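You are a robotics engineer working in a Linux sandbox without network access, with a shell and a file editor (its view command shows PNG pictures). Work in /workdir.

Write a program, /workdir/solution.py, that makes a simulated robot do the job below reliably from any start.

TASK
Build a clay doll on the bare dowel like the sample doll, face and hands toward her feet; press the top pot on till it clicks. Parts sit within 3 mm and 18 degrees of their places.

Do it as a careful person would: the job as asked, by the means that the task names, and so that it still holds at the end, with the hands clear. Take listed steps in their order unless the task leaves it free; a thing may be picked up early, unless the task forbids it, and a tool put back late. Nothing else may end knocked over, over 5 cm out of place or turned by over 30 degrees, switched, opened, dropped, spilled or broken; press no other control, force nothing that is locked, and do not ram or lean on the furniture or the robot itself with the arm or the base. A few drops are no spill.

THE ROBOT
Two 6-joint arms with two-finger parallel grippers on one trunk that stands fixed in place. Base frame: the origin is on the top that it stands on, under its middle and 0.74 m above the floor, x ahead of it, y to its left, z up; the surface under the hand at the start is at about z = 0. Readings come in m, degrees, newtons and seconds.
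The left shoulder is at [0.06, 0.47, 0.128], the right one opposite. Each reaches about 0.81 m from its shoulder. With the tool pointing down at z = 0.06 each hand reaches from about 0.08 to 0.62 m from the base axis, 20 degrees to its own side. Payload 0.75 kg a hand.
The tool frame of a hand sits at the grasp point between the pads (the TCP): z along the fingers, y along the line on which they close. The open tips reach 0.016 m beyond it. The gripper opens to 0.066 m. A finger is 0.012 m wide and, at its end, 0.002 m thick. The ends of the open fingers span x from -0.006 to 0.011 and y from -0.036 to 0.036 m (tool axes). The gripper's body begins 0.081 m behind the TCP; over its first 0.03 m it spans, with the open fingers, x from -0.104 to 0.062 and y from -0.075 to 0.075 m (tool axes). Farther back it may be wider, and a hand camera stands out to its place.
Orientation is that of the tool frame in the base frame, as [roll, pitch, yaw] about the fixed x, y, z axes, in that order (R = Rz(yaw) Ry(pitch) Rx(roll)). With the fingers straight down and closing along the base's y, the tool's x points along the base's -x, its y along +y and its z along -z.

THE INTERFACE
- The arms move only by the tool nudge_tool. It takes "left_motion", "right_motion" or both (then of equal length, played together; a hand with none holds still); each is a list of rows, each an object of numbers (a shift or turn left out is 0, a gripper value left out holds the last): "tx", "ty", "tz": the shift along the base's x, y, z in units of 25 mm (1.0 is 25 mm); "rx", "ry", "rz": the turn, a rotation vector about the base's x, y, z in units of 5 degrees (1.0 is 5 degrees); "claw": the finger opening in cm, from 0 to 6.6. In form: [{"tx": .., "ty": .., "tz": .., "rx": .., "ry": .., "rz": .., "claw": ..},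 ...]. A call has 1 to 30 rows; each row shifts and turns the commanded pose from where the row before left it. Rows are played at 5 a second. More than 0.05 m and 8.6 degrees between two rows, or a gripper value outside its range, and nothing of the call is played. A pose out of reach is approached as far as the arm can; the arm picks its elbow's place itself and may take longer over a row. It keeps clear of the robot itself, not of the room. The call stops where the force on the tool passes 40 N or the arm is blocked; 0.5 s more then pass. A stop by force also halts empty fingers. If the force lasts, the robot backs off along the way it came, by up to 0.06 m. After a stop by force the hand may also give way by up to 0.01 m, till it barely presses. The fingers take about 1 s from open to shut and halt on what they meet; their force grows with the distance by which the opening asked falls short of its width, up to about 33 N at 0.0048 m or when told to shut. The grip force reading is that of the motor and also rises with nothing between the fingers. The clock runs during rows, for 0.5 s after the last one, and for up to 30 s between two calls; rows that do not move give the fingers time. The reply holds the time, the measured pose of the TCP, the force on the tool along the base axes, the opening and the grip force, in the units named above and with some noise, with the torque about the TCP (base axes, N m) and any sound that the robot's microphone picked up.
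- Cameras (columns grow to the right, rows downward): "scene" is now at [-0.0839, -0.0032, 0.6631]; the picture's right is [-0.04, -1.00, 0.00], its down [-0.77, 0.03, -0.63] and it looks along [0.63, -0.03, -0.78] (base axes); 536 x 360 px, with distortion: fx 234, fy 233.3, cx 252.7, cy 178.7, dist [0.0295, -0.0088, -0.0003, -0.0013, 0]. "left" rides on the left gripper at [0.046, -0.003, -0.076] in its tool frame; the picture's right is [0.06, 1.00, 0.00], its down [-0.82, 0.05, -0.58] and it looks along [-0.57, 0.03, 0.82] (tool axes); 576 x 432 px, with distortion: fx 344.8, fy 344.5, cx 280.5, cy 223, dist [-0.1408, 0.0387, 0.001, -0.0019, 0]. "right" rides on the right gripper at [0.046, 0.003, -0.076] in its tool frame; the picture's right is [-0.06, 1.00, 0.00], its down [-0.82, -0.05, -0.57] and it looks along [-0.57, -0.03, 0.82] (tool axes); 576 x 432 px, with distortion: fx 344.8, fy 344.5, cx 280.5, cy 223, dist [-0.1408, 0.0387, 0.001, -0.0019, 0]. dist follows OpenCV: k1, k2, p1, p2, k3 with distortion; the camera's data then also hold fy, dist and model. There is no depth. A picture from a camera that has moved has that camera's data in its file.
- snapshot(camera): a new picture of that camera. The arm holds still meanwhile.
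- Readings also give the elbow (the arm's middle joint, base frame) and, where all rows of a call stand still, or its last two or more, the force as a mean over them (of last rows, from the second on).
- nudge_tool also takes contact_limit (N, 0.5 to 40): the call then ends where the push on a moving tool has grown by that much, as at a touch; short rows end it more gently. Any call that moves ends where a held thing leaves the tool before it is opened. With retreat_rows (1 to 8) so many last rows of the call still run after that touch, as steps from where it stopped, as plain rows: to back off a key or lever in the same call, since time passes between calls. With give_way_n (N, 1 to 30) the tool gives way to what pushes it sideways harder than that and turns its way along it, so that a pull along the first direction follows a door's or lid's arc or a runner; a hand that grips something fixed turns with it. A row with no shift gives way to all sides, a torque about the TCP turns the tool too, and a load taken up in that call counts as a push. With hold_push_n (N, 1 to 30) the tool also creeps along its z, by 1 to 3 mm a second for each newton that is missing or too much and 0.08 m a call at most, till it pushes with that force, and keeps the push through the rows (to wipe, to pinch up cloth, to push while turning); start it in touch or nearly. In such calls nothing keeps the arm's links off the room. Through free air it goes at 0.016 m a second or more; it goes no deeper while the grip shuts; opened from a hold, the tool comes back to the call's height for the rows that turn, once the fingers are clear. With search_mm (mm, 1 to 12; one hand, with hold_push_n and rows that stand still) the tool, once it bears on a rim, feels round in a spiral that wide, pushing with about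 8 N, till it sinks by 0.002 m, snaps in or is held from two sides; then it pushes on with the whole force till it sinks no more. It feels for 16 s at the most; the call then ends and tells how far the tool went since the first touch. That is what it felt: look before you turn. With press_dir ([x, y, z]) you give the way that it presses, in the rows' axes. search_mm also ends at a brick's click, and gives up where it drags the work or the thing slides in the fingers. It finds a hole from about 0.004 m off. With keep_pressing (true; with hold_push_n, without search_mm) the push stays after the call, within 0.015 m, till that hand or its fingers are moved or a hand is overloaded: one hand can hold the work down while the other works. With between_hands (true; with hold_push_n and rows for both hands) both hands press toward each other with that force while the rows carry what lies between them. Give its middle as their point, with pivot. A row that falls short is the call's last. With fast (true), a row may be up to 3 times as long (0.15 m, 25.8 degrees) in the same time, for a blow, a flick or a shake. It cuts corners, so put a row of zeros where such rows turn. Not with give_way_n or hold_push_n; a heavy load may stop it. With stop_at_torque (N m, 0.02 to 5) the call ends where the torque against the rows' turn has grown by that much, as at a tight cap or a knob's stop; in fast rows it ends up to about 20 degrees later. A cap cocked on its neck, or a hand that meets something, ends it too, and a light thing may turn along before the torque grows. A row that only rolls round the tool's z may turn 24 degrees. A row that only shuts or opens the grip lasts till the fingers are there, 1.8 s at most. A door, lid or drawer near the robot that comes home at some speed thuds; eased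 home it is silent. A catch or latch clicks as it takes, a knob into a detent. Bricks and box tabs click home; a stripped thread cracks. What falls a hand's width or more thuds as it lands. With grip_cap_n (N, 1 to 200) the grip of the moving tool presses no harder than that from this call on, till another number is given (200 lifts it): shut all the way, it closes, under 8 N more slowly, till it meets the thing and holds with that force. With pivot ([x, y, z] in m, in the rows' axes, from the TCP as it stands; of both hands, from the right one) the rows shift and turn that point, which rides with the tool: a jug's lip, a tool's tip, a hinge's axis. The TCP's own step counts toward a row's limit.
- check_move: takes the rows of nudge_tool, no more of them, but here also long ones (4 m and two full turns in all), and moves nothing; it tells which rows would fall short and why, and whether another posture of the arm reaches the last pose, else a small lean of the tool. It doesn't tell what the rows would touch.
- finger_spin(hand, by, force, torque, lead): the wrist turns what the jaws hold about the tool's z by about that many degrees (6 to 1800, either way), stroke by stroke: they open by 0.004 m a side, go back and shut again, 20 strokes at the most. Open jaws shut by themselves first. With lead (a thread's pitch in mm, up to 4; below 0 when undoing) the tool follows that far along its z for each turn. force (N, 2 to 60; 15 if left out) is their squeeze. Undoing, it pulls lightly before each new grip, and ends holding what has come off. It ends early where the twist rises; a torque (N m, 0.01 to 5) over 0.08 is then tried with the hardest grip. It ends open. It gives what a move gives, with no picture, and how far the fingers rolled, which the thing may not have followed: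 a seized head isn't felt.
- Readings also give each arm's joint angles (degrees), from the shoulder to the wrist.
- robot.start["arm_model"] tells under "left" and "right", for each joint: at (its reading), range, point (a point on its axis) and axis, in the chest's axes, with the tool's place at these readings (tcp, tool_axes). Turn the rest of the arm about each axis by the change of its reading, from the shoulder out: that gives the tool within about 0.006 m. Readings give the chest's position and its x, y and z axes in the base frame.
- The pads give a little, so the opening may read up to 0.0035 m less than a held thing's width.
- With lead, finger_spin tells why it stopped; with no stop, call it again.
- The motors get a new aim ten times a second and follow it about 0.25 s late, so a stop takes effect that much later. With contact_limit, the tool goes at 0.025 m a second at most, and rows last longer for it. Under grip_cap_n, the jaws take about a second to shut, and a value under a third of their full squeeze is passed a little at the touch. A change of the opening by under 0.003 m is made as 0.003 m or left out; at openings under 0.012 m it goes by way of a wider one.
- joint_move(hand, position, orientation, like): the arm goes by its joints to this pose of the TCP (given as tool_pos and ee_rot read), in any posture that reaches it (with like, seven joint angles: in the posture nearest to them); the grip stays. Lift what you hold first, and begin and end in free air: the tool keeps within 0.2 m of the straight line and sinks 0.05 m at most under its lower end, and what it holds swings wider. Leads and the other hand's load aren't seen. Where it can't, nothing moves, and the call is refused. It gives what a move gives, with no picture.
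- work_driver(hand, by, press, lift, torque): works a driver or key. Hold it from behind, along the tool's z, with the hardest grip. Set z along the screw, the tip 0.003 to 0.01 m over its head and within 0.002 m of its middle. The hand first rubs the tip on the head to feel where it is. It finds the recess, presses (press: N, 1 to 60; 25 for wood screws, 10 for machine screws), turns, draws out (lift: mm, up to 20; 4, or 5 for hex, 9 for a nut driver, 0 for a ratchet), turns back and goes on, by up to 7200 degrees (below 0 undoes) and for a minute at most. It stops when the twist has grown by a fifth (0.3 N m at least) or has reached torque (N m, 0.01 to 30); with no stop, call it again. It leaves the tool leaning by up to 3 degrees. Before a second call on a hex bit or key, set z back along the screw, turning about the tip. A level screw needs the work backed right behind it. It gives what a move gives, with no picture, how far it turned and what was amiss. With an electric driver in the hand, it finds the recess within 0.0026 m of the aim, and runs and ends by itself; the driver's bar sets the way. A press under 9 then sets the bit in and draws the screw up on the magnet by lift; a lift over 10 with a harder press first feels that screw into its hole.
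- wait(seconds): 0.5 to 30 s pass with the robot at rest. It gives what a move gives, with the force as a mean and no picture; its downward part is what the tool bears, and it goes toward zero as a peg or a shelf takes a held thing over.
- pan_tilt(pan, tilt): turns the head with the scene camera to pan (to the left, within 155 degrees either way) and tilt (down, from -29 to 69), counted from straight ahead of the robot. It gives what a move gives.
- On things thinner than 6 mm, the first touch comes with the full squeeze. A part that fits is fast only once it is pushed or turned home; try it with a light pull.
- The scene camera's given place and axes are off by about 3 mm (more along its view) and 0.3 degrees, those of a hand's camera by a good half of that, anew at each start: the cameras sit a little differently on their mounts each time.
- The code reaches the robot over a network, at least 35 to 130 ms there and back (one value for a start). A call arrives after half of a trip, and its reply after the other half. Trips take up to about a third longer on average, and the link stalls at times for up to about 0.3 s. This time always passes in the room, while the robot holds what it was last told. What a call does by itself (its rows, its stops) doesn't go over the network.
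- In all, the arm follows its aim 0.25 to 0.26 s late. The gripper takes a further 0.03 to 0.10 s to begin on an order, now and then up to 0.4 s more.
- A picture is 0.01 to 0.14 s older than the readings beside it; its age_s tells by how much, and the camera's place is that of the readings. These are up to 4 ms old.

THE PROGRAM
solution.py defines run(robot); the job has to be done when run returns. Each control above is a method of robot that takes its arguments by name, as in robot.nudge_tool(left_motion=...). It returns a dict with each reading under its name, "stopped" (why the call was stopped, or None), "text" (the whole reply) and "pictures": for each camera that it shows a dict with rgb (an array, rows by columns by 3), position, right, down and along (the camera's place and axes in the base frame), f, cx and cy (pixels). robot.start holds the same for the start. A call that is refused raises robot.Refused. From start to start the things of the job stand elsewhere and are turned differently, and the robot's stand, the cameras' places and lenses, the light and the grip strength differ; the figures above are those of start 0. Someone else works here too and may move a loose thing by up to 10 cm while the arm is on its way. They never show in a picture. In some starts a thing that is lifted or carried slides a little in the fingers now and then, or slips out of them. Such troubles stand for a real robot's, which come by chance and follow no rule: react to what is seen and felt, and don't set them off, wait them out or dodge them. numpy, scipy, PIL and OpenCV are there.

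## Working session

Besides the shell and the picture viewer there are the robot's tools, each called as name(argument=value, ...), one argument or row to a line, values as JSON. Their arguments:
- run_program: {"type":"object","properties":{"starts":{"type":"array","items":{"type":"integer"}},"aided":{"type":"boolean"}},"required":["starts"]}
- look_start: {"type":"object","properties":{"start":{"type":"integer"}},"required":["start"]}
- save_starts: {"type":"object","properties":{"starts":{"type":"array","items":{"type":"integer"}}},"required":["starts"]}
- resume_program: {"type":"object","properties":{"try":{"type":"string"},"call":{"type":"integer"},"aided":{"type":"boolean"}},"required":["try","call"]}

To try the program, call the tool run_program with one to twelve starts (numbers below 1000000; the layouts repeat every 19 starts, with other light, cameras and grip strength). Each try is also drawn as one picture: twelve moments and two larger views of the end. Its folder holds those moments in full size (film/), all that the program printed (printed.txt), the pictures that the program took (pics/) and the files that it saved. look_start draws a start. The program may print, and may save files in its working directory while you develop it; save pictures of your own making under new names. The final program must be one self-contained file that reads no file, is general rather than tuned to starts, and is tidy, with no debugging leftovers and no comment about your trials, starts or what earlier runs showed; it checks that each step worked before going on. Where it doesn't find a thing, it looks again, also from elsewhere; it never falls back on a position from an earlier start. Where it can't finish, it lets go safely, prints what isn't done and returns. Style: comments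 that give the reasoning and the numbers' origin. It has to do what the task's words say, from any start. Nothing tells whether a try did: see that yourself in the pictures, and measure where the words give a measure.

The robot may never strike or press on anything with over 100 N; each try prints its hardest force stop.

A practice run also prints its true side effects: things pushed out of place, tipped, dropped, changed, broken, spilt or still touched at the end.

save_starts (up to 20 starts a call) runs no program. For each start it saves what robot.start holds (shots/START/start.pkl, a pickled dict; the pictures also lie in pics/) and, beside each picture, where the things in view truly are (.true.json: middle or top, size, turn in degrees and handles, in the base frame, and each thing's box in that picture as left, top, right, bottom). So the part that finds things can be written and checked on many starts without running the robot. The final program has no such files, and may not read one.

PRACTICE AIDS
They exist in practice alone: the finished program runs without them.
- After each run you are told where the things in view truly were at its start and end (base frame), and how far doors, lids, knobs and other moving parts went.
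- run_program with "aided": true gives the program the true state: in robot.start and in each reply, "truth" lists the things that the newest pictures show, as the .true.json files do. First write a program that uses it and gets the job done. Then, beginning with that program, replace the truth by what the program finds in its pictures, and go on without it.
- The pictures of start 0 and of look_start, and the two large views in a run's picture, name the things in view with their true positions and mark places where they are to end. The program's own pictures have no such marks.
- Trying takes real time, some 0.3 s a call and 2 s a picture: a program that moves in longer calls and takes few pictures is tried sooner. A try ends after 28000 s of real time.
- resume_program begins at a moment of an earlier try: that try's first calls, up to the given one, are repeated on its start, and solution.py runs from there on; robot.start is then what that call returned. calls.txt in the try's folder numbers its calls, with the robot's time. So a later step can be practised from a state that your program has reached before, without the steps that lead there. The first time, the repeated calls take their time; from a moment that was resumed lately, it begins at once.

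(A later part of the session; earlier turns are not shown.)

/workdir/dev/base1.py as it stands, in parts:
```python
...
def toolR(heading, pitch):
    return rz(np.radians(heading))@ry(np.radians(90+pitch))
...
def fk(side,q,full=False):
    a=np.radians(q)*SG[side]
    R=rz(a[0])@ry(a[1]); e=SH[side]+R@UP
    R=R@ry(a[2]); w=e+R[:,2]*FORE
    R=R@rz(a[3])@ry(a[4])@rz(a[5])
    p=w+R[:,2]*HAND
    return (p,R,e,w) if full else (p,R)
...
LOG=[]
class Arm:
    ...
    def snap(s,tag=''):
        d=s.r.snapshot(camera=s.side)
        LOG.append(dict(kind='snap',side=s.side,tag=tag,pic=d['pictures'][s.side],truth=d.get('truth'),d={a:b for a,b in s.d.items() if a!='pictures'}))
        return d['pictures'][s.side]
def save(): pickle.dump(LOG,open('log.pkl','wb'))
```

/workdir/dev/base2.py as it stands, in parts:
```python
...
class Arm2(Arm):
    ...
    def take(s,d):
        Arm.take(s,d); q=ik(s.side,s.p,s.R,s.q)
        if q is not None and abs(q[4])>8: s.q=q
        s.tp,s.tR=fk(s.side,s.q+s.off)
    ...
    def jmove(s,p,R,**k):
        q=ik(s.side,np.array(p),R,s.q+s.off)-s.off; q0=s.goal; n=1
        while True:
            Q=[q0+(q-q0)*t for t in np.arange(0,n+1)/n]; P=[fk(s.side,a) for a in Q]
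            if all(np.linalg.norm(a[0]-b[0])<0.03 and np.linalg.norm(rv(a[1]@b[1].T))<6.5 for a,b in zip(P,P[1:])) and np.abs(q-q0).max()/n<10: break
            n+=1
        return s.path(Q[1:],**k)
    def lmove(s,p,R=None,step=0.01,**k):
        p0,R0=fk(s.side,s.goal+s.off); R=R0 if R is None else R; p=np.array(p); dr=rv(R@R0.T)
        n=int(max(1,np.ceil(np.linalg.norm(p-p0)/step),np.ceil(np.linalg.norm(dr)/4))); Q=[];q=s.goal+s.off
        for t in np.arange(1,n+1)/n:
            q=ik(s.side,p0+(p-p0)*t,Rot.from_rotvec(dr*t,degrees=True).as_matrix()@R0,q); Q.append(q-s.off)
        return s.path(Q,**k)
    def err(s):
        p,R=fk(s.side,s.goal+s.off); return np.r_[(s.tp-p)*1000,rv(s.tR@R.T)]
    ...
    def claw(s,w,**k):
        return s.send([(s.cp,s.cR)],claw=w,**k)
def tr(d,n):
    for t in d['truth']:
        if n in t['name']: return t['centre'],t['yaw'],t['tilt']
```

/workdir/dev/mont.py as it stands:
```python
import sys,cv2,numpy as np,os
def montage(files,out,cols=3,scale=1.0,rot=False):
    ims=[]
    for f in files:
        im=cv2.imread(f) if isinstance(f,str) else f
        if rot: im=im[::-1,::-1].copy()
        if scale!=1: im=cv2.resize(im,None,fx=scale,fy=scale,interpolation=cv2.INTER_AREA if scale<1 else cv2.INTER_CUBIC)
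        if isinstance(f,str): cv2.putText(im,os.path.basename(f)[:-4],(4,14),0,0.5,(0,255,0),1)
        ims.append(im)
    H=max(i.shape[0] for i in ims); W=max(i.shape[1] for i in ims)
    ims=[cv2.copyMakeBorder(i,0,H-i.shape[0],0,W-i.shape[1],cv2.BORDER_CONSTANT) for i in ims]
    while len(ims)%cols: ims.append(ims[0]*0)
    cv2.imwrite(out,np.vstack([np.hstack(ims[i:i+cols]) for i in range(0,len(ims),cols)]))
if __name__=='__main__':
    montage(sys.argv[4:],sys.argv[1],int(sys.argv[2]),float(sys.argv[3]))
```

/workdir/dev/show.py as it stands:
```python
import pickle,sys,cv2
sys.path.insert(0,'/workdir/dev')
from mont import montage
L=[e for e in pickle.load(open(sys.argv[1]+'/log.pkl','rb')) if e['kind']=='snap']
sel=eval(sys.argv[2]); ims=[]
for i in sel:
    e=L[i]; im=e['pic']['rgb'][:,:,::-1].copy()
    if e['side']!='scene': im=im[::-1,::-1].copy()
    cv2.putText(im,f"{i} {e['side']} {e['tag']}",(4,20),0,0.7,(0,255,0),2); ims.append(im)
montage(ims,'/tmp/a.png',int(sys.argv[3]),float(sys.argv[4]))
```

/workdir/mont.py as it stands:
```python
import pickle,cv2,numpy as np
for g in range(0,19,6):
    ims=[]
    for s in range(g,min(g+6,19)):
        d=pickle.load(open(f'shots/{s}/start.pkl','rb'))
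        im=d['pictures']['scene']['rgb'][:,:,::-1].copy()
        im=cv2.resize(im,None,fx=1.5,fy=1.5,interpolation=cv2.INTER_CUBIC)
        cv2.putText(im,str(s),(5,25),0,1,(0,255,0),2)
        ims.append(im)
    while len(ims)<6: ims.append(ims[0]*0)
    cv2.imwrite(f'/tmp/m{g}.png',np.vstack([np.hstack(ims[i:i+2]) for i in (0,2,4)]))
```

View /tmp/a.png

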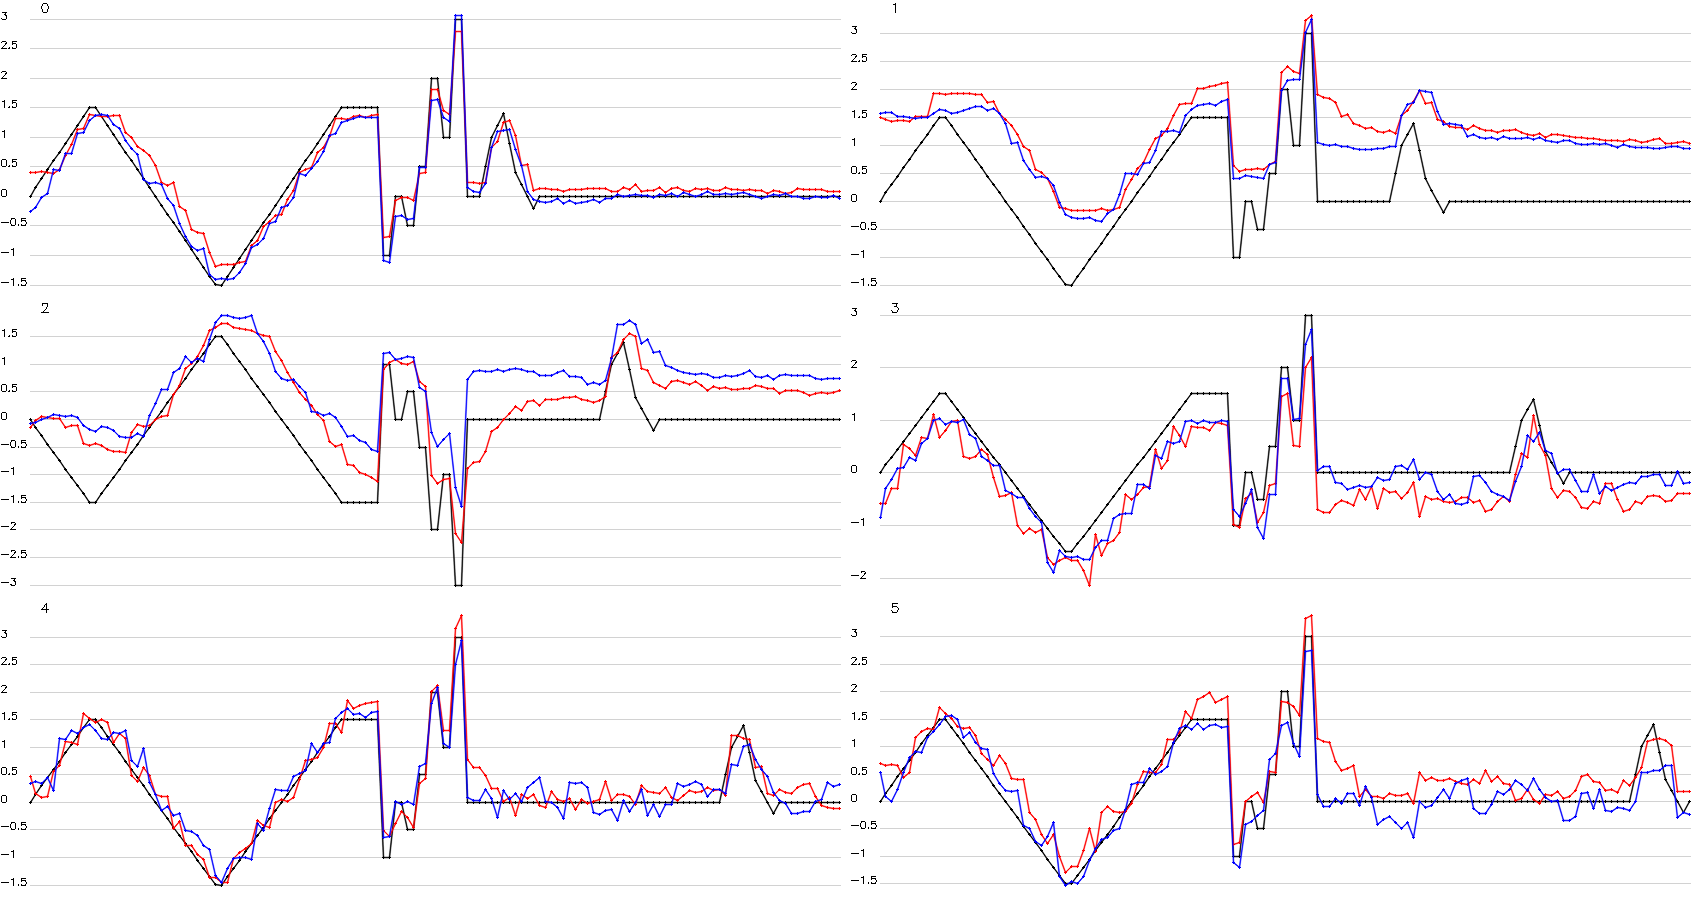

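```bash
cd /workdir; cat >> dev/base2.py <<'E'
BAND=np.array([0.22,0.5,0.45,0.08,0.05,0.2]); SOFT=np.array([0,0.15,0.14,0.5,0.3,0.])
def learn(s,g=0.8):
    s.bias+=g*(s.goal-s.q)
def aim(s,p,R,dz,step=0.001,**k):
    """go to height p+dz; the horizontal error of the reading is trimmed through the wrist"""
    pg,Rg=fk(s.side,s.goal+s.off); e=(pg-s.tp)[:2]
    J=np.array([(fk(s.side,s.q+s.off+np.eye(6)[j]*.01)[0]-s.tp)[:2]/.01 for j in(3,4)]).T
    dq=0.8*np.linalg.solve(J,e); s.bias[3:5]+=dq; s.bias[5]-=dq[0]*np.cos(np.radians(s.q[4]))
    return s.lmove(p+[0,0,dz],R,step=step,**k)
Arm2.learn=learn;Arm2.aim=aim
E
cat dev/base1.py dev/base2.py > solution.py; cat >> solution.py <<'E'
def run(robot):
    L, A = Arm2(robot,'left'), Arm2(robot,'right',[-1.38,0.66,-1.01,1.97,4.44,-2.86])
    L.lmove(L.p+[0,0,0.06], toolR(0,88),step=0.03)
    L.lmove([0.34,0.22,0.32], toolR(-60,65),step=0.03)
    L.lmove([0.20,0.12,0.25], toolR(-35,40),step=0.03)
    def look(n,left=True):
        A.snap(n); L.take(A.d)
        if left: L.snap(n)
        T=LOG[-1]['truth']+LOG[-2].get('truth',[]) if left else LOG[-1]['truth']
        print(n,A.d['time'],'w',A.w,A.d['right_gripper_force'],'tcp',A.tp*1000,'err',A.err(),'F',A.F,tr({'truth':T},'large'),tr({'truth':T},'stand'))
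    R=toolR(80,50); c=np.array([0.315,-0.06,0.009+0.013]); g=R[:,2]*0.008
    A.jmove(c-g+[0,-0.04,0.08],R)
    A.lmove(c-g+[0,-0.02,0.05]); look('pre',False); c[:2]=tr(LOG[-1],'large')[0][:2]
    A.lmove(c-g+[0,0,0.06])
    A.lmove(c-g+[0,0,0.04],step=0.004); A.learn()
    A.lmove(c-g+[0,0,0.02],step=0.004); print(A.err());A.learn()
    A.lmove(c-g+[0,0,0.008],step=0.003); print(A.err())
    A.aim(c-g,R,0,step=0.002); look('at',False)
    A.claw(0); look('shut',False)
    A.lmove(c-g+[0,0,0.05]); look('lift',False)
    top=np.array([0.335,0.03,0.222+0.013]); R=toolR(88,50); g=R[:,2]*0.008
    A.lmove(top-g+[0,-0.07,0.04],R,step=0.02)
    A.lmove(top-g+[0,0,0.05]); A.lmove(top-g+[0,0,0.03],step=0.003);print(A.err()); A.learn()
    A.lmove(top-g+[0,0,0.015],step=0.003);print(A.err()); A.learn()
    A.lmove(top-g+[0,0,0.008],step=0.002);print(A.err())
    A.aim(top-g,R,0.005);print(A.err()); A.aim(top-g,R,0.003);look('over')
    for dz in (-0.003,-0.01,-0.02,-0.04,-0.08,-0.12):
        d=A.lmove(top-g+[0,0,dz],step=0.002 if dz>-0.02 else 0.005,contact_limit=15); look('down %g'%dz)
        if d['stopped']: break
    A.claw(6.6); look('open');print(A.d['text'][-300:])
    save()
E
```

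```text
(no output)
```

run_program(
  starts=[0],
  aided=true,
)

```text
start 0: the program ran to its end; ended at 52 s after 40 calls; force stops 0; side effects: none; picture: runs/008_start0/film.png
truly, at the start (base frame, m): doll skirt middle [0.274, -0.205, 0.025], turned -47.0 degrees; doll frill middle [0.297, 0.135, 0.023], turned 88.0 degrees; doll bodice middle [0.517, 0.035, 0.018], turned -155.0 degrees; doll necklace middle [0.425, -0.07, 0.014], turned 90.0 degrees; doll head middle [0.515, -0.067, 0.018], turned 49.0 degrees; pot pad middle [0.4, 0.136, 0.014], turned 106.0 degrees; large water pot middle [0.315, -0.06, 0.025], turned 28.0 degrees; small water pot middle [0.526, -0.17, 0.013], turned 158.0 degrees; doll stand middle [0.335, 0.03, 0.115], turned 90.0 degrees; sample doll middle [0.337, 0.265, 0.122], turned 90.0 degrees; narrow project board middle [0.375, 0.03, 0.005], turned 90.0 degrees
truly, at the end (base frame, m): doll skirt middle [0.274, -0.205, 0.025], turned -47.0 degrees; doll frill middle [0.297, 0.135, 0.023], turned 88.0 degrees; doll bodice middle [0.517, 0.035, 0.018], turned -155.0 degrees; doll necklace middle [0.425, -0.07, 0.014], turned 90.0 degrees; doll head middle [0.515, -0.067, 0.018], turned 49.0 degrees; pot pad middle [0.4, 0.136, 0.014], turned 106.0 degrees; large water pot middle [0.345, 0.034, 0.231], turned 26.0 degrees; small water pot middle [0.526, -0.17, 0.013], turned 158.0 degrees; doll stand middle [0.34, 0.031, 0.115], turned 96.0 degrees; narrow project board middle [0.375, 0.03, 0.005], turned 90.0 degrees; sample doll middle [0.337, 0.265, 0.122], turned 90.0 degrees
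 -86.44  77.58] err [-0.29 -1.38 -0.55 -0.13  0.15 -0.07] F [-5.  -4.1  1.5] ([0.338, -0.129, 0.025], 29.0, 0) ([0.335, 0.03, 0.115], 90.0, 0)
[-0.13 -0.09 -0.14  0.02 -0.1   0.27]
[ 0.15 -0.27 -0.4   0.05  0.07 -0.11]
at 24.1 w 0.066 0.0 tcp [ 337.47 -133.85   27.74] err [ 0.36  0.22 -0.38  0.31 -0.06 -0.28] F [1.1 1.5 2.6] ([0.338, -0.129, 0.025], 29.0, 0) ([0.335, 0.03, 0.115], 90.0, 0)
shut 25.9 w 0.0409 33.4 tcp [ 338.19 -135.09   26.55] err [ 1.08 -1.03 -1.58 -0.06 -0.04 -0.73] F [2.1 1.3 2.7] ([0.345, -0.13, 0.025], 28.0, 0) ([0.335, 0.03, 0.115], 90.0, 0)
lift 27.8 w 0.0409 33.2 tcp [ 337.93 -134.94   76.78] err [ 0.83 -0.88 -1.35 -0.25  0.13 -0.57] F [ 0.3 -0.3 -5.7] ([0.345, -0.129, 0.075], 28.0, 0) ([0.335, 0.03, 0.115], 90.0, 0)
[-0.54  0.94 -2.87 -0.32  0.16  0.1 ]
[-1.47  0.99 -0.84 -0.23  0.29  0.33]
[-0.73  0.21  0.4   0.16 -0.07 -0.16]
[-0.31  0.78  1.19  0.37 -0.15 -0.24]
over 42.4 w 0.0409 32.6 tcp [333.7   24.89 243.28] err [-1.12  0.03 -0.85  0.18 -0.05 -0.28] F [ 7.3 10.   3.6] ([0.338, 0.031, 0.243], 36.0, 1) ([0.335, 0.03, 0.115], 90.0, 0)
down -0.003 44.2 w 0.0409 33.0 tcp [333.86  24.53 237.98] err [-0.96 -0.33 -0.15  0.33 -0.17 -0.02] F [6.3 9.5 2.1] ([0.338, 0.031, 0.238], 36.0, 1) ([0.335, 0.03, 0.115], 90.0, 0)
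down -0.01 46.1 w 0.0409 33.3 tcp [334.2   24.55 237.89] err [-0.62 -0.31  6.76  0.82 -0.56 -0.18] F [5.5 8.2 5.4] ([0.338, 0.031, 0.238], 36.0, 2) ([0.335, 0.03, 0.115], 90.0, 0)
down -0.02 47.9 w 0.0409 32.1 tcp [334.44  25.57 237.43] err [-0.38  0.71 16.3   2.13 -0.9  -0.49] F [ 0.1 -1.6  9.6] ([0.339, 0.032, 0.238], 36.0, 0) ([0.335, 0.03, 0.116], 90.0, 0)
NOTE stopped in row 6 (right hand): the held thing left the tool; the commanded pose is now the measured one ['stopped in row 6 (right hand): the held thing left the tool; the commanded pose is now the measured one']
down -0.04 50.2 w 0.0073 0.0 tcp [336.94  23.   204.11] err [ 2.12 -1.86  2.98  0.27 -0.69 -0.21] F [ 0.4 -0.7  2.5] ([0.341, 0.042, 0.233], 23.0, 27) ([0.337, 0.035, 0.117], 96.0, 2)
open 52.0 w 0.0657 0.1 tcp [336.82  22.79 203.85] err [ 2.   -2.08  2.72  0.18 -0.61 -0.14] F [2.4 1.9 0.5] ([0.345, 0.034, 0.231], 26.0, 26) ([0.34, 0.031, 0.115], 96.0, 0)
.1
right_joint angles: [54.8, 18.7, 0.0, 78.4, 25.3, 47.1, -43.0]
right_elbow: [0.148, -0.345, 0.393]
right joints allow a turn about the tool's z of: [210.0, -130.0]
chest position: [0.0001, -0.0001, 0.128]
chest axes: [[1.0, 0.0, 0.0], [0.0, 1.0, 0.0], [0.0, 0.0, 1.0]]
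head pan, tilt: [-2.4, 50.8]
```

```bash
cd /workdir; head -12 runs/008_start0/printed.txt | cut -c1-250;python3 dev/show.py runs/008_start0 "[1,2,3,4,5,9,11,-1]" 4 0.75
```

```text
pre 14.7 w 0.066 0.1 tcp [313.82 -86.44  77.58] err [-0.29 -1.38 -0.55 -0.13  0.15 -0.07] F [-5.  -4.1  1.5] ([0.338, -0.129, 0.025], 29.0, 0) ([0.335, 0.03, 0.115], 90.0, 0)
[-0.13 -0.09 -0.14  0.02 -0.1   0.27]
[ 0.15 -0.27 -0.4   0.05  0.07 -0.11]
at 24.1 w 0.066 0.0 tcp [ 337.47 -133.85   27.74] err [ 0.36  0.22 -0.38  0.31 -0.06 -0.28] F [1.1 1.5 2.6] ([0.338, -0.129, 0.025], 29.0, 0) ([0.335, 0.03, 0.115], 90.0, 0)
shut 25.9 w 0.0409 33.4 tcp [ 338.19 -135.09   26.55] err [ 1.08 -1.03 -1.58 -0.06 -0.04 -0.73] F [2.1 1.3 2.7] ([0.345, -0.13, 0.025], 28.0, 0) ([0.335, 0.03, 0.115], 90.0, 0)
lift 27.8 w 0.0409 33.2 tcp [ 337.93 -134.94   76.78] err [ 0.83 -0.88 -1.35 -0.25  0.13 -0.57] F [ 0.3 -0.3 -5.7] ([0.345, -0.129, 0.075], 28.0, 0) ([0.335, 0.03, 0.115], 90.0, 0)
[-0.54  0.94 -2.87 -0.32  0.16  0.1 ]
[-1.47  0.99 -0.84 -0.23  0.29  0.33]
[-0.73  0.21  0.4   0.16 -0.07 -0.16]
[-0.31  0.78  1.19  0.37 -0.15 -0.24]
over 42.4 w 0.0409 32.6 tcp [333.7   24.89 243.28] err [-1.12  0.03 -0.85  0.18 -0.05 -0.28] F [ 7.3 10.   3.6] ([0.338, 0.031, 0.243], 36.0, 1) ([0.335, 0.03, 0.115], 90.0, 0)
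down -0.003 44.2 w 0.0409 33.0 tcp [333.86  24.53 237.98] err [-0.96 -0.33 -0.15  0.33 -0.17 -0.02] F [6.3 9.5 2.1] ([0.338, 0.031, 0.238], 36.0, 1) ([0.335, 0.03, 0.115], 90.0, 0)
```

View /tmp/a.png

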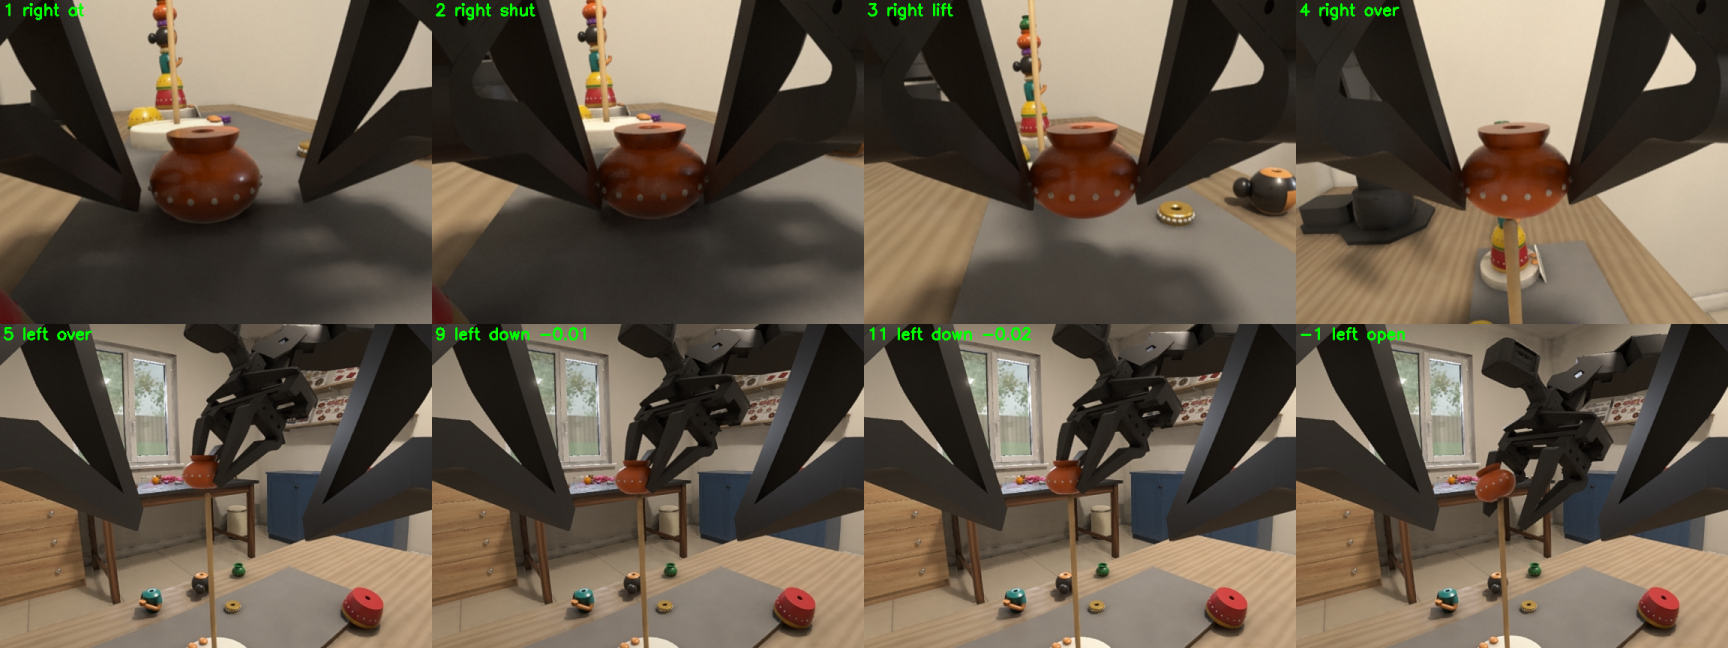

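```bash
cd /workdir; ls; ls dev runs shots; wc -l dev/*.py; cat dev/base1.py
```

```text
dev
mont.py
pics
runs
shots
solution.py
start0
tab.py
dev:
ba.py
base0.py
base1.py
base2.py
boxcal.py
cal0.py
fiterr.py
kin0.py
mont.py
plot.py
show.py
t.py
vis0.py

runs:
002_start1
003_start0
004_start0
005_start0
005_start19
006_start0
007_start0
007_start4
008_start0

shots:
0
1
10
11
12
13
14
15
16
17
18
2
3
4
5
6
7
8
9
   66 dev/ba.py
   34 dev/base0.py
   76 dev/base1.py
   61 dev/base2.py
   23 dev/boxcal.py
   35 dev/cal0.py
   39 dev/fiterr.py
   26 dev/kin0.py
   15 dev/mont.py
   12 dev/plot.py
   10 dev/show.py
    3 dev/t.py
   68 dev/vis0.py
  468 total
import numpy as np, pickle, time, cv2
from scipy.spatial.transform import Rotation as Rot
np.set_printoptions(precision=2, suppress=True, linewidth=200)
def rpy(v): return Rot.from_euler('xyz', v, degrees=True).as_matrix()
def rz(a): c,s=np.cos(a),np.sin(a); return np.array([[c,-s,0],[s,c,0],[0,0,1.]])
def ry(a): c,s=np.cos(a),np.sin(a); return np.array([[c,0,s],[0,1.,0],[-s,0,c]])
def rv(R): return Rot.from_matrix(R).as_rotvec(degrees=True)
def toolR(heading, pitch):
    return rz(np.radians(heading))@ry(np.radians(90+pitch))
SH={'right':np.array([0.06,-0.47,0.128]),'left':np.array([0.06,0.47,0.128])}
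SG={'right':np.ones(6),'left':np.array([-1,1,1,-1,1,-1.])}
LO=np.array([-175,-104,2,-175,-105,-175.]);HI=np.array([175,70,178,175,126,175.])
UP=np.array([0.0595,0,0.3]);FORE=0.3;HAND=0.1997
def fk(side,q,full=False):
    a=np.radians(q)*SG[side]
    R=rz(a[0])@ry(a[1]); e=SH[side]+R@UP
    R=R@ry(a[2]); w=e+R[:,2]*FORE
    R=R@rz(a[3])@ry(a[4])@rz(a[5])
    p=w+R[:,2]*HAND
    return (p,R,e,w) if full else (p,R)
def ik(side,p,R,near=None):
    w=p-R[:,2]*HAND-SH[side]
    a1=np.arctan2(w[1],w[0]); r=np.hypot(w[0],w[1]); D=np.hypot(r,w[2]); U=np.hypot(UP[0],UP[2]); k=np.arctan2(UP[0],UP[2])
    c=(D*D-U*U-FORE**2)/(2*U*FORE)
    if abs(c)>1: return None
    b=np.arccos(c); a3=b+k
    a2=np.arctan2(r,w[2])-np.arctan2(FORE*np.sin(b),U+FORE*np.cos(b))-k
    M=(rz(a1)@ry(a2+a3)).T@R
    out=[]
    for s in (1,-1):
        a5=s*np.arccos(np.clip(M[2,2],-1,1)); a4=np.arctan2(s*M[1,2],s*M[0,2]); a6=np.arctan2(s*M[2,1],-s*M[2,0])
        q=np.degrees([a1,a2,a3,a4,a5,a6])*SG[side]
        if (q>LO).all() and (q<HI).all(): out.append(q)
    if not out: return None
    ref=np.zeros(6) if near is None else near
    return min(out,key=lambda q:np.abs(q-ref)[3:].sum())
def radial(side,p): return np.degrees(np.arctan2(p[1]-SH[side][1],p[0]-SH[side][0]))
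LOG=[]
class Arm:
    def __init__(s, robot, side):
        s.r, s.side = robot, side
        s.take(robot.start); s.cp,s.cR=s.p.copy(),s.R.copy()
    def take(s, d):
        s.d = d
        s.p = np.array(d[s.side+'_tool_pos']); s.R = rpy(d[s.side+'_ee_rot'])
        s.q=np.delete(np.array(d[s.side+'_joint angles']),2); s.F=np.array(d[s.side+'_contact_force']); s.w=d[s.side+'_grip_width']
    def send(s, poses, claw=None, **k):
        rows=[]
        for p,R in poses:
            rows.append(dict(zip(['tx','ty','tz','rx','ry','rz'],[float(v) for v in list((p-s.cp)/0.025)+list(rv(R@s.cR.T)/5)])))
            if claw is not None: rows[-1]['claw']=claw
            s.cp,s.cR=np.array(p,float),R
        for i in range(0,len(rows),30):
            d=s.r.nudge_tool(**{s.side+'_motion':rows[i:i+30]},**k); s.take(d)
            LOG.append(dict(kind='move',side=s.side,cp=s.cp,cR=s.cR,d={a:b for a,b in d.items() if a!='pictures'}))
            ex=[l for l in d['text'].split('\n') if 'reach' in l or 'sound' in l or 'stop' in l]
            if d['stopped'] or ex: print('NOTE',d['stopped'],ex)
            if d['stopped']: break
        return d
    def line(s,p,R,step=0.03,turn=6.0,still=0,**k):
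        p=np.array(p,float); dr=rv(R@s.cR.T)
        n=int(max(1,np.ceil(np.linalg.norm(p-s.cp)/step),np.ceil(np.linalg.norm(dr)/turn)))
        P=[(s.cp+(p-s.cp)*t,Rot.from_rotvec(dr*t,degrees=True).as_matrix()@s.cR) for t in np.arange(1,n+1)/n]
        return s.send(P+P[-1:]*still,**k)
    def joints(s,q,still=0,**k):
        q0=ik(s.side,s.cp,s.cR,s.q); n=1
        while True:
            P=[fk(s.side,q0+(q-q0)*t) for t in np.arange(0,n+1)/n]
            if all(np.linalg.norm(a[0]-b[0])<0.04 and np.linalg.norm(rv(a[1]@b[1].T))<7.5 for a,b in zip(P,P[1:])) and np.abs(q-q0).max()/n<10: break
            n+=1
        return s.send(P[1:]+P[-1:]*still,**k)
    def snap(s,tag=''):
        d=s.r.snapshot(camera=s.side)
        LOG.append(dict(kind='snap',side=s.side,tag=tag,pic=d['pictures'][s.side],truth=d.get('truth'),d={a:b for a,b in s.d.items() if a!='pictures'}))
        return d['pictures'][s.side]
def save(): pickle.dump(LOG,open('log.pkl','wb'))
```

```bash
cd /workdir; cat dev/base2.py; cat dev/vis0.py
```

```text
BAND=np.array([0.30,0.42,0.42,0.19,0.13,0.38]); SOFT=np.array([0,0.145,0.12,0.6,0.6,0.])
def grav(side,q):
    def U(q):
        p,R,e,w=fk(side,q,True)
        return 9.81*(0.79*0.7*e[2]+0.32*(0.5*e+0.5*w)[2]+0.41*(0.15*e+0.85*w)[2]+0.12*(w+R[:,2]*0.046)[2]+0.6*(p+R@[-0.025,0,-0.09])[2])
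    u=U(q); return -np.array([(U(q+np.eye(6)[j]*0.01)-u)/np.radians(0.01) for j in range(6)])
class Arm2(Arm):
    def __init__(s,robot,side,off=np.zeros(6)):
        s.off=np.array(off); Arm.__init__(s,robot,side)
        s.cp,s.cR=fk(side,s.q-SOFT*grav(side,s.q)); s.bias=np.zeros(6); s.dir=np.zeros(6); s.goal=s.q.copy()
    def take(s,d):
        Arm.take(s,d); q=ik(s.side,s.p,s.R,s.q)
        if q is not None and abs(q[4])>8: s.q=q
        s.tp,s.tR=fk(s.side,s.q+s.off)
    def path(s,Q,still=1,**k):
        P=[];prev=s.goal
        for q in Q:
            d=q-prev; s.dir=np.where(np.abs(d)>0.02,np.sign(d),s.dir); prev=q
            P.append(fk(s.side,q+s.bias+s.dir*BAND-SOFT*grav(s.side,q)))
        s.goal=prev
        return s.send(P+P[-1:]*still,**k)
    def jmove(s,p,R,**k):
        q=ik(s.side,np.array(p),R,s.q+s.off)-s.off; q0=s.goal; n=1
        while True:
            Q=[q0+(q-q0)*t for t in np.arange(0,n+1)/n]; P=[fk(s.side,a) for a in Q]
            if all(np.linalg.norm(a[0]-b[0])<0.03 and np.linalg.norm(rv(a[1]@b[1].T))<6.5 for a,b in zip(P,P[1:])) and np.abs(q-q0).max()/n<10: break
            n+=1
        return s.path(Q[1:],**k)
    def lmove(s,p,R=None,step=0.01,**k):
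        p0,R0=fk(s.side,s.goal+s.off); R=R0 if R is None else R; p=np.array(p); dr=rv(R@R0.T)
        n=int(max(1,np.ceil(np.linalg.norm(p-p0)/step),np.ceil(np.linalg.norm(dr)/4))); Q=[];q=s.goal+s.off
        for t in np.arange(1,n+1)/n:
            q=ik(s.side,p0+(p-p0)*t,Rot.from_rotvec(dr*t,degrees=True).as_matrix()@R0,q); Q.append(q-s.off)
        return s.path(Q,**k)
    def err(s):
        p,R=fk(s.side,s.goal+s.off); return np.r_[(s.tp-p)*1000,rv(s.tR@R.T)]
    def settle(s,n=6,tol=0.4,v=False):
        for i in range(n):
            e=s.goal-s.q
            if v: print('  settle',s.err(),e,s.dir)
            if np.linalg.norm(s.err()[:3])<tol: break
            act=np.abs(e)>np.array([.03,.03,.04,.1,.08,.2])
            rev=act&(np.sign(e)!=s.dir)
            s.bias+=np.where(act,e,0)-rev*np.sign(e)*BAND*0.5
            s.dir=np.where(act,np.sign(e),s.dir)
            s.path([s.goal],still=1)
    def claw(s,w,**k):
        return s.send([(s.cp,s.cR)],claw=w,**k)
def tr(d,n):
    for t in d['truth']:
        if n in t['name']: return t['centre'],t['yaw'],t['tilt']
BAND=np.array([0.22,0.5,0.45,0.08,0.05,0.2]); SOFT=np.array([0,0.15,0.14,0.5,0.3,0.])
def learn(s,g=0.8):
    s.bias+=g*(s.goal-s.q)
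def aim(s,p,R,dz,step=0.001,**k):
    """go to height p+dz; the horizontal error of the reading is trimmed through the wrist"""
    pg,Rg=fk(s.side,s.goal+s.off); e=(pg-s.tp)[:2]
    J=np.array([(fk(s.side,s.q+s.off+np.eye(6)[j]*.01)[0]-s.tp)[:2]/.01 for j in(3,4)]).T
    dq=0.8*np.linalg.solve(J,e); s.bias[3:5]+=dq; s.bias[5]-=dq[0]*np.cos(np.radians(s.q[4]))
    return s.lmove(p+[0,0,dz],R,step=step,**k)
Arm2.learn=learn;Arm2.aim=aim
exec(open('/workdir/dev/base1.py').read())
from scipy.optimize import least_squares
def lathe(prof,n=48):
    a=np.arange(n)*2*np.pi/n
    return np.array([[r*np.cos(t),r*np.sin(t),z] for r,z in prof for t in a])/1000
def ball(c,r,n=200):
    k=np.arange(n)+.5; z=1-2*k/n; a=k*2.39996; s=np.sqrt(1-z*z)
    return (np.array(c)+np.array(r)*np.c_[s*np.cos(a),s*np.sin(a),z])/1000
PROF={
'skirt':[[(28.5,0),(28.5,5),(27.8,12),(26,22),(22.5,34)]],
'frill':[[(24,0),(24.3,4),(23.7,9),(22.3,14),(20,19),(16.5,24),(12,28)]],
'bodice':[[(12.5,0),(13.5,10),(14.5,20),(15,28),(14.5,31),(7,36)]],
'necklace':[[(11.5,0),(12.5,1.5),(12.5,7.5),(11.5,9)]],
'head':[[(10,0),(14.5,4),(17.5,9),(19,14),(19.5,18),(19,22),(17.5,27),(14.5,32),(11,36)]],
'pad':[[(14,0),(15,1.5),(15,7.5),(14,9)]],
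'large':[[(12,0),(17,3),(20,7),(21.5,13),(20,19),(17,23),(12,26)],[(12,26),(14,32)]],
'small':[[(8,0),(12,3),(14.3,6.5),(15,10),(14.3,13.5),(12,17),(8.5,20)],[(8.5,20),(10.5,25)]],
'stand':[[(45,0),(45,16)]],
'dowel':[[(3,16),(3,212),(2,213)]]}
NAMES=dict(skirt='doll skirt',frill='doll frill',bodice='doll bodice',necklace='doll necklace',head='doll head',pad='pot pad',large='large water pot',small='small water pot',stand='doll stand',dowel='doll stand')
def true_pose(name,T):
    t=[t for t in T if t['name']==NAMES[name]]
    if not t: return None
    t=t[0]; R=rz(np.radians(t['yaw']-90)); off={'head':-0.0065,'bodice':0.0065}.get(name,0)
    c=np.array(t['centre'])-R[:,0]*off; c[2]=t['foot_top_z'][0]
    return c,R,t['tilt']
class View:
    def __init__(s,pic):
        s.rgb=pic['rgb'].astype('f4'); s.R=Rot.from_matrix([pic[k] for k in('right','down','along')]).as_matrix(); s.C=np.array(pic['position'])
        s.f=np.array([pic['f'],pic['fy']]); s.c=np.array([pic['cx'],pic['cy']]); s.k=np.array(pic['dist'])
        s.soft=cv2.GaussianBlur(s.rgb,(0,0),0.7)
    def project(s,X):
        v=(X-s.C)@s.R.T; z=np.maximum(v[...,2],1e-3); x=v[...,0]/z;y=v[...,1]/z; r=np.minimum(x*x+y*y,3); k=s.k; g=1+r*(k[0]+r*k[1])
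        return np.stack([x*g+2*k[2]*x*y+k[3]*(r+2*x*x),y*g+k[2]*(r+2*y*y)+2*k[3]*x*y],-1)*s.f+s.c
def set_cam(v,e,x):
    side=e['side'];d=e['d'];p=np.array(d[side+'_tool_pos']);R=rpy(d[side+'_ee_rot']);P=e['pic']
    if not hasattr(v,'q'):
        v.q=ik(side,p,R,np.delete(d[side+'_joint angles'],2)); v.mc=R.T@(v.C-p); v.mR=v.R@R
    p,R=fk(side,v.q+x[:6]); v.C=p+R@(v.mc+x[6:9]/1000); v.R=v.mR@R.T
    if len(x)>9: v.R=Rot.from_rotvec(x[9:12],degrees=True).as_matrix()@v.R
def outline(v,pieces,p,R,gap=4):
    H=[];out=[]
    for P in pieces:
        uv=v.project(p+P@R.T).astype('f4'); i=cv2.convexHull(uv,returnPoints=False)[:,0]; H.append((i,uv[i]))
    for k,(i,u) in enumerate(H):
        e=np.roll(u,-1,0)-u; l=np.linalg.norm(e,axis=1)+1e-9; cum=np.r_[0,np.cumsum(l)]
        s=np.linspace(0,cum[-1],int(np.clip(cum[-1]/gap,12,120)),endpoint=False); j=np.searchsorted(cum,s,'right')-1; t=((s-cum[j])/l[j])[:,None]
        uv=u[j]+e[j]*t; n=np.c_[e[j,1],-e[j,0]]/l[j,None]
        a,b=i[j],np.roll(i,-1)[j]; Z=((p+pieces[k]@R.T)-v.C)@v.R[2]; t=t/Z[b,None]/(t/Z[b,None]+(1-t)/Z[a,None])
        ok=np.ones(len(s),bool)
        for m,(_,w) in enumerate(H):
            if m!=k: ok&=np.array([cv2.pointPolygonTest(w,(float(x),float(y)),True)<-1.5 for x,y in uv])
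        X=pieces[k][a]*(1-t)+pieces[k][b]*t
        out.append(np.c_[X,uv,n,np.full(len(s),k),a,b,t][ok])
    return np.vstack(out)
def edges(v,uv,n,L):
    s=np.arange(-L-1,L+1.01,0.5); g=(uv[:,None]+n[:,None]*s[:,None]).astype('f4')
    P=cv2.remap(v.soft,g[...,0],g[...,1],cv2.INTER_LINEAR)
    m=P.mean(2,keepdims=True); F=np.concatenate([(P-m)/(m+25)*2,np.log(m+25)*0.8],2)
    D=np.linalg.norm(F[:,2:]-F[:,:-2],axis=2); s=s[1:-1]
    j=(D*np.exp(-0.5*(s/L)**2))[:,1:-1].argmax(1)+1; r=np.arange(len(j)); a,b,c=D[r,j-1],D[r,j],D[r,j+1]
    ok=(b>=a)&(b>=c)&(b>0.05)&(uv>4).all(1)&(uv<np.array(v.rgb.shape[1::-1])-5).all(1)
    return s[j]+0.25*(a-c)/np.minimum(a-2*b+c,-1e-6),ok
def draw(v,pts,s=2,col=(0,255,0),im=None):
    if im is None: im=cv2.resize(v.rgb[:,:,::-1].astype('u1'),None,fx=s,fy=s,interpolation=cv2.INTER_CUBIC)
    for u in pts:
        if np.abs(u).max()<3000: cv2.circle(im,(int((u[0]+.5)*s*16-8),int((u[1]+.5)*s*16-8)),12,col,-1,cv2.LINE_AA,4)
    return im
```

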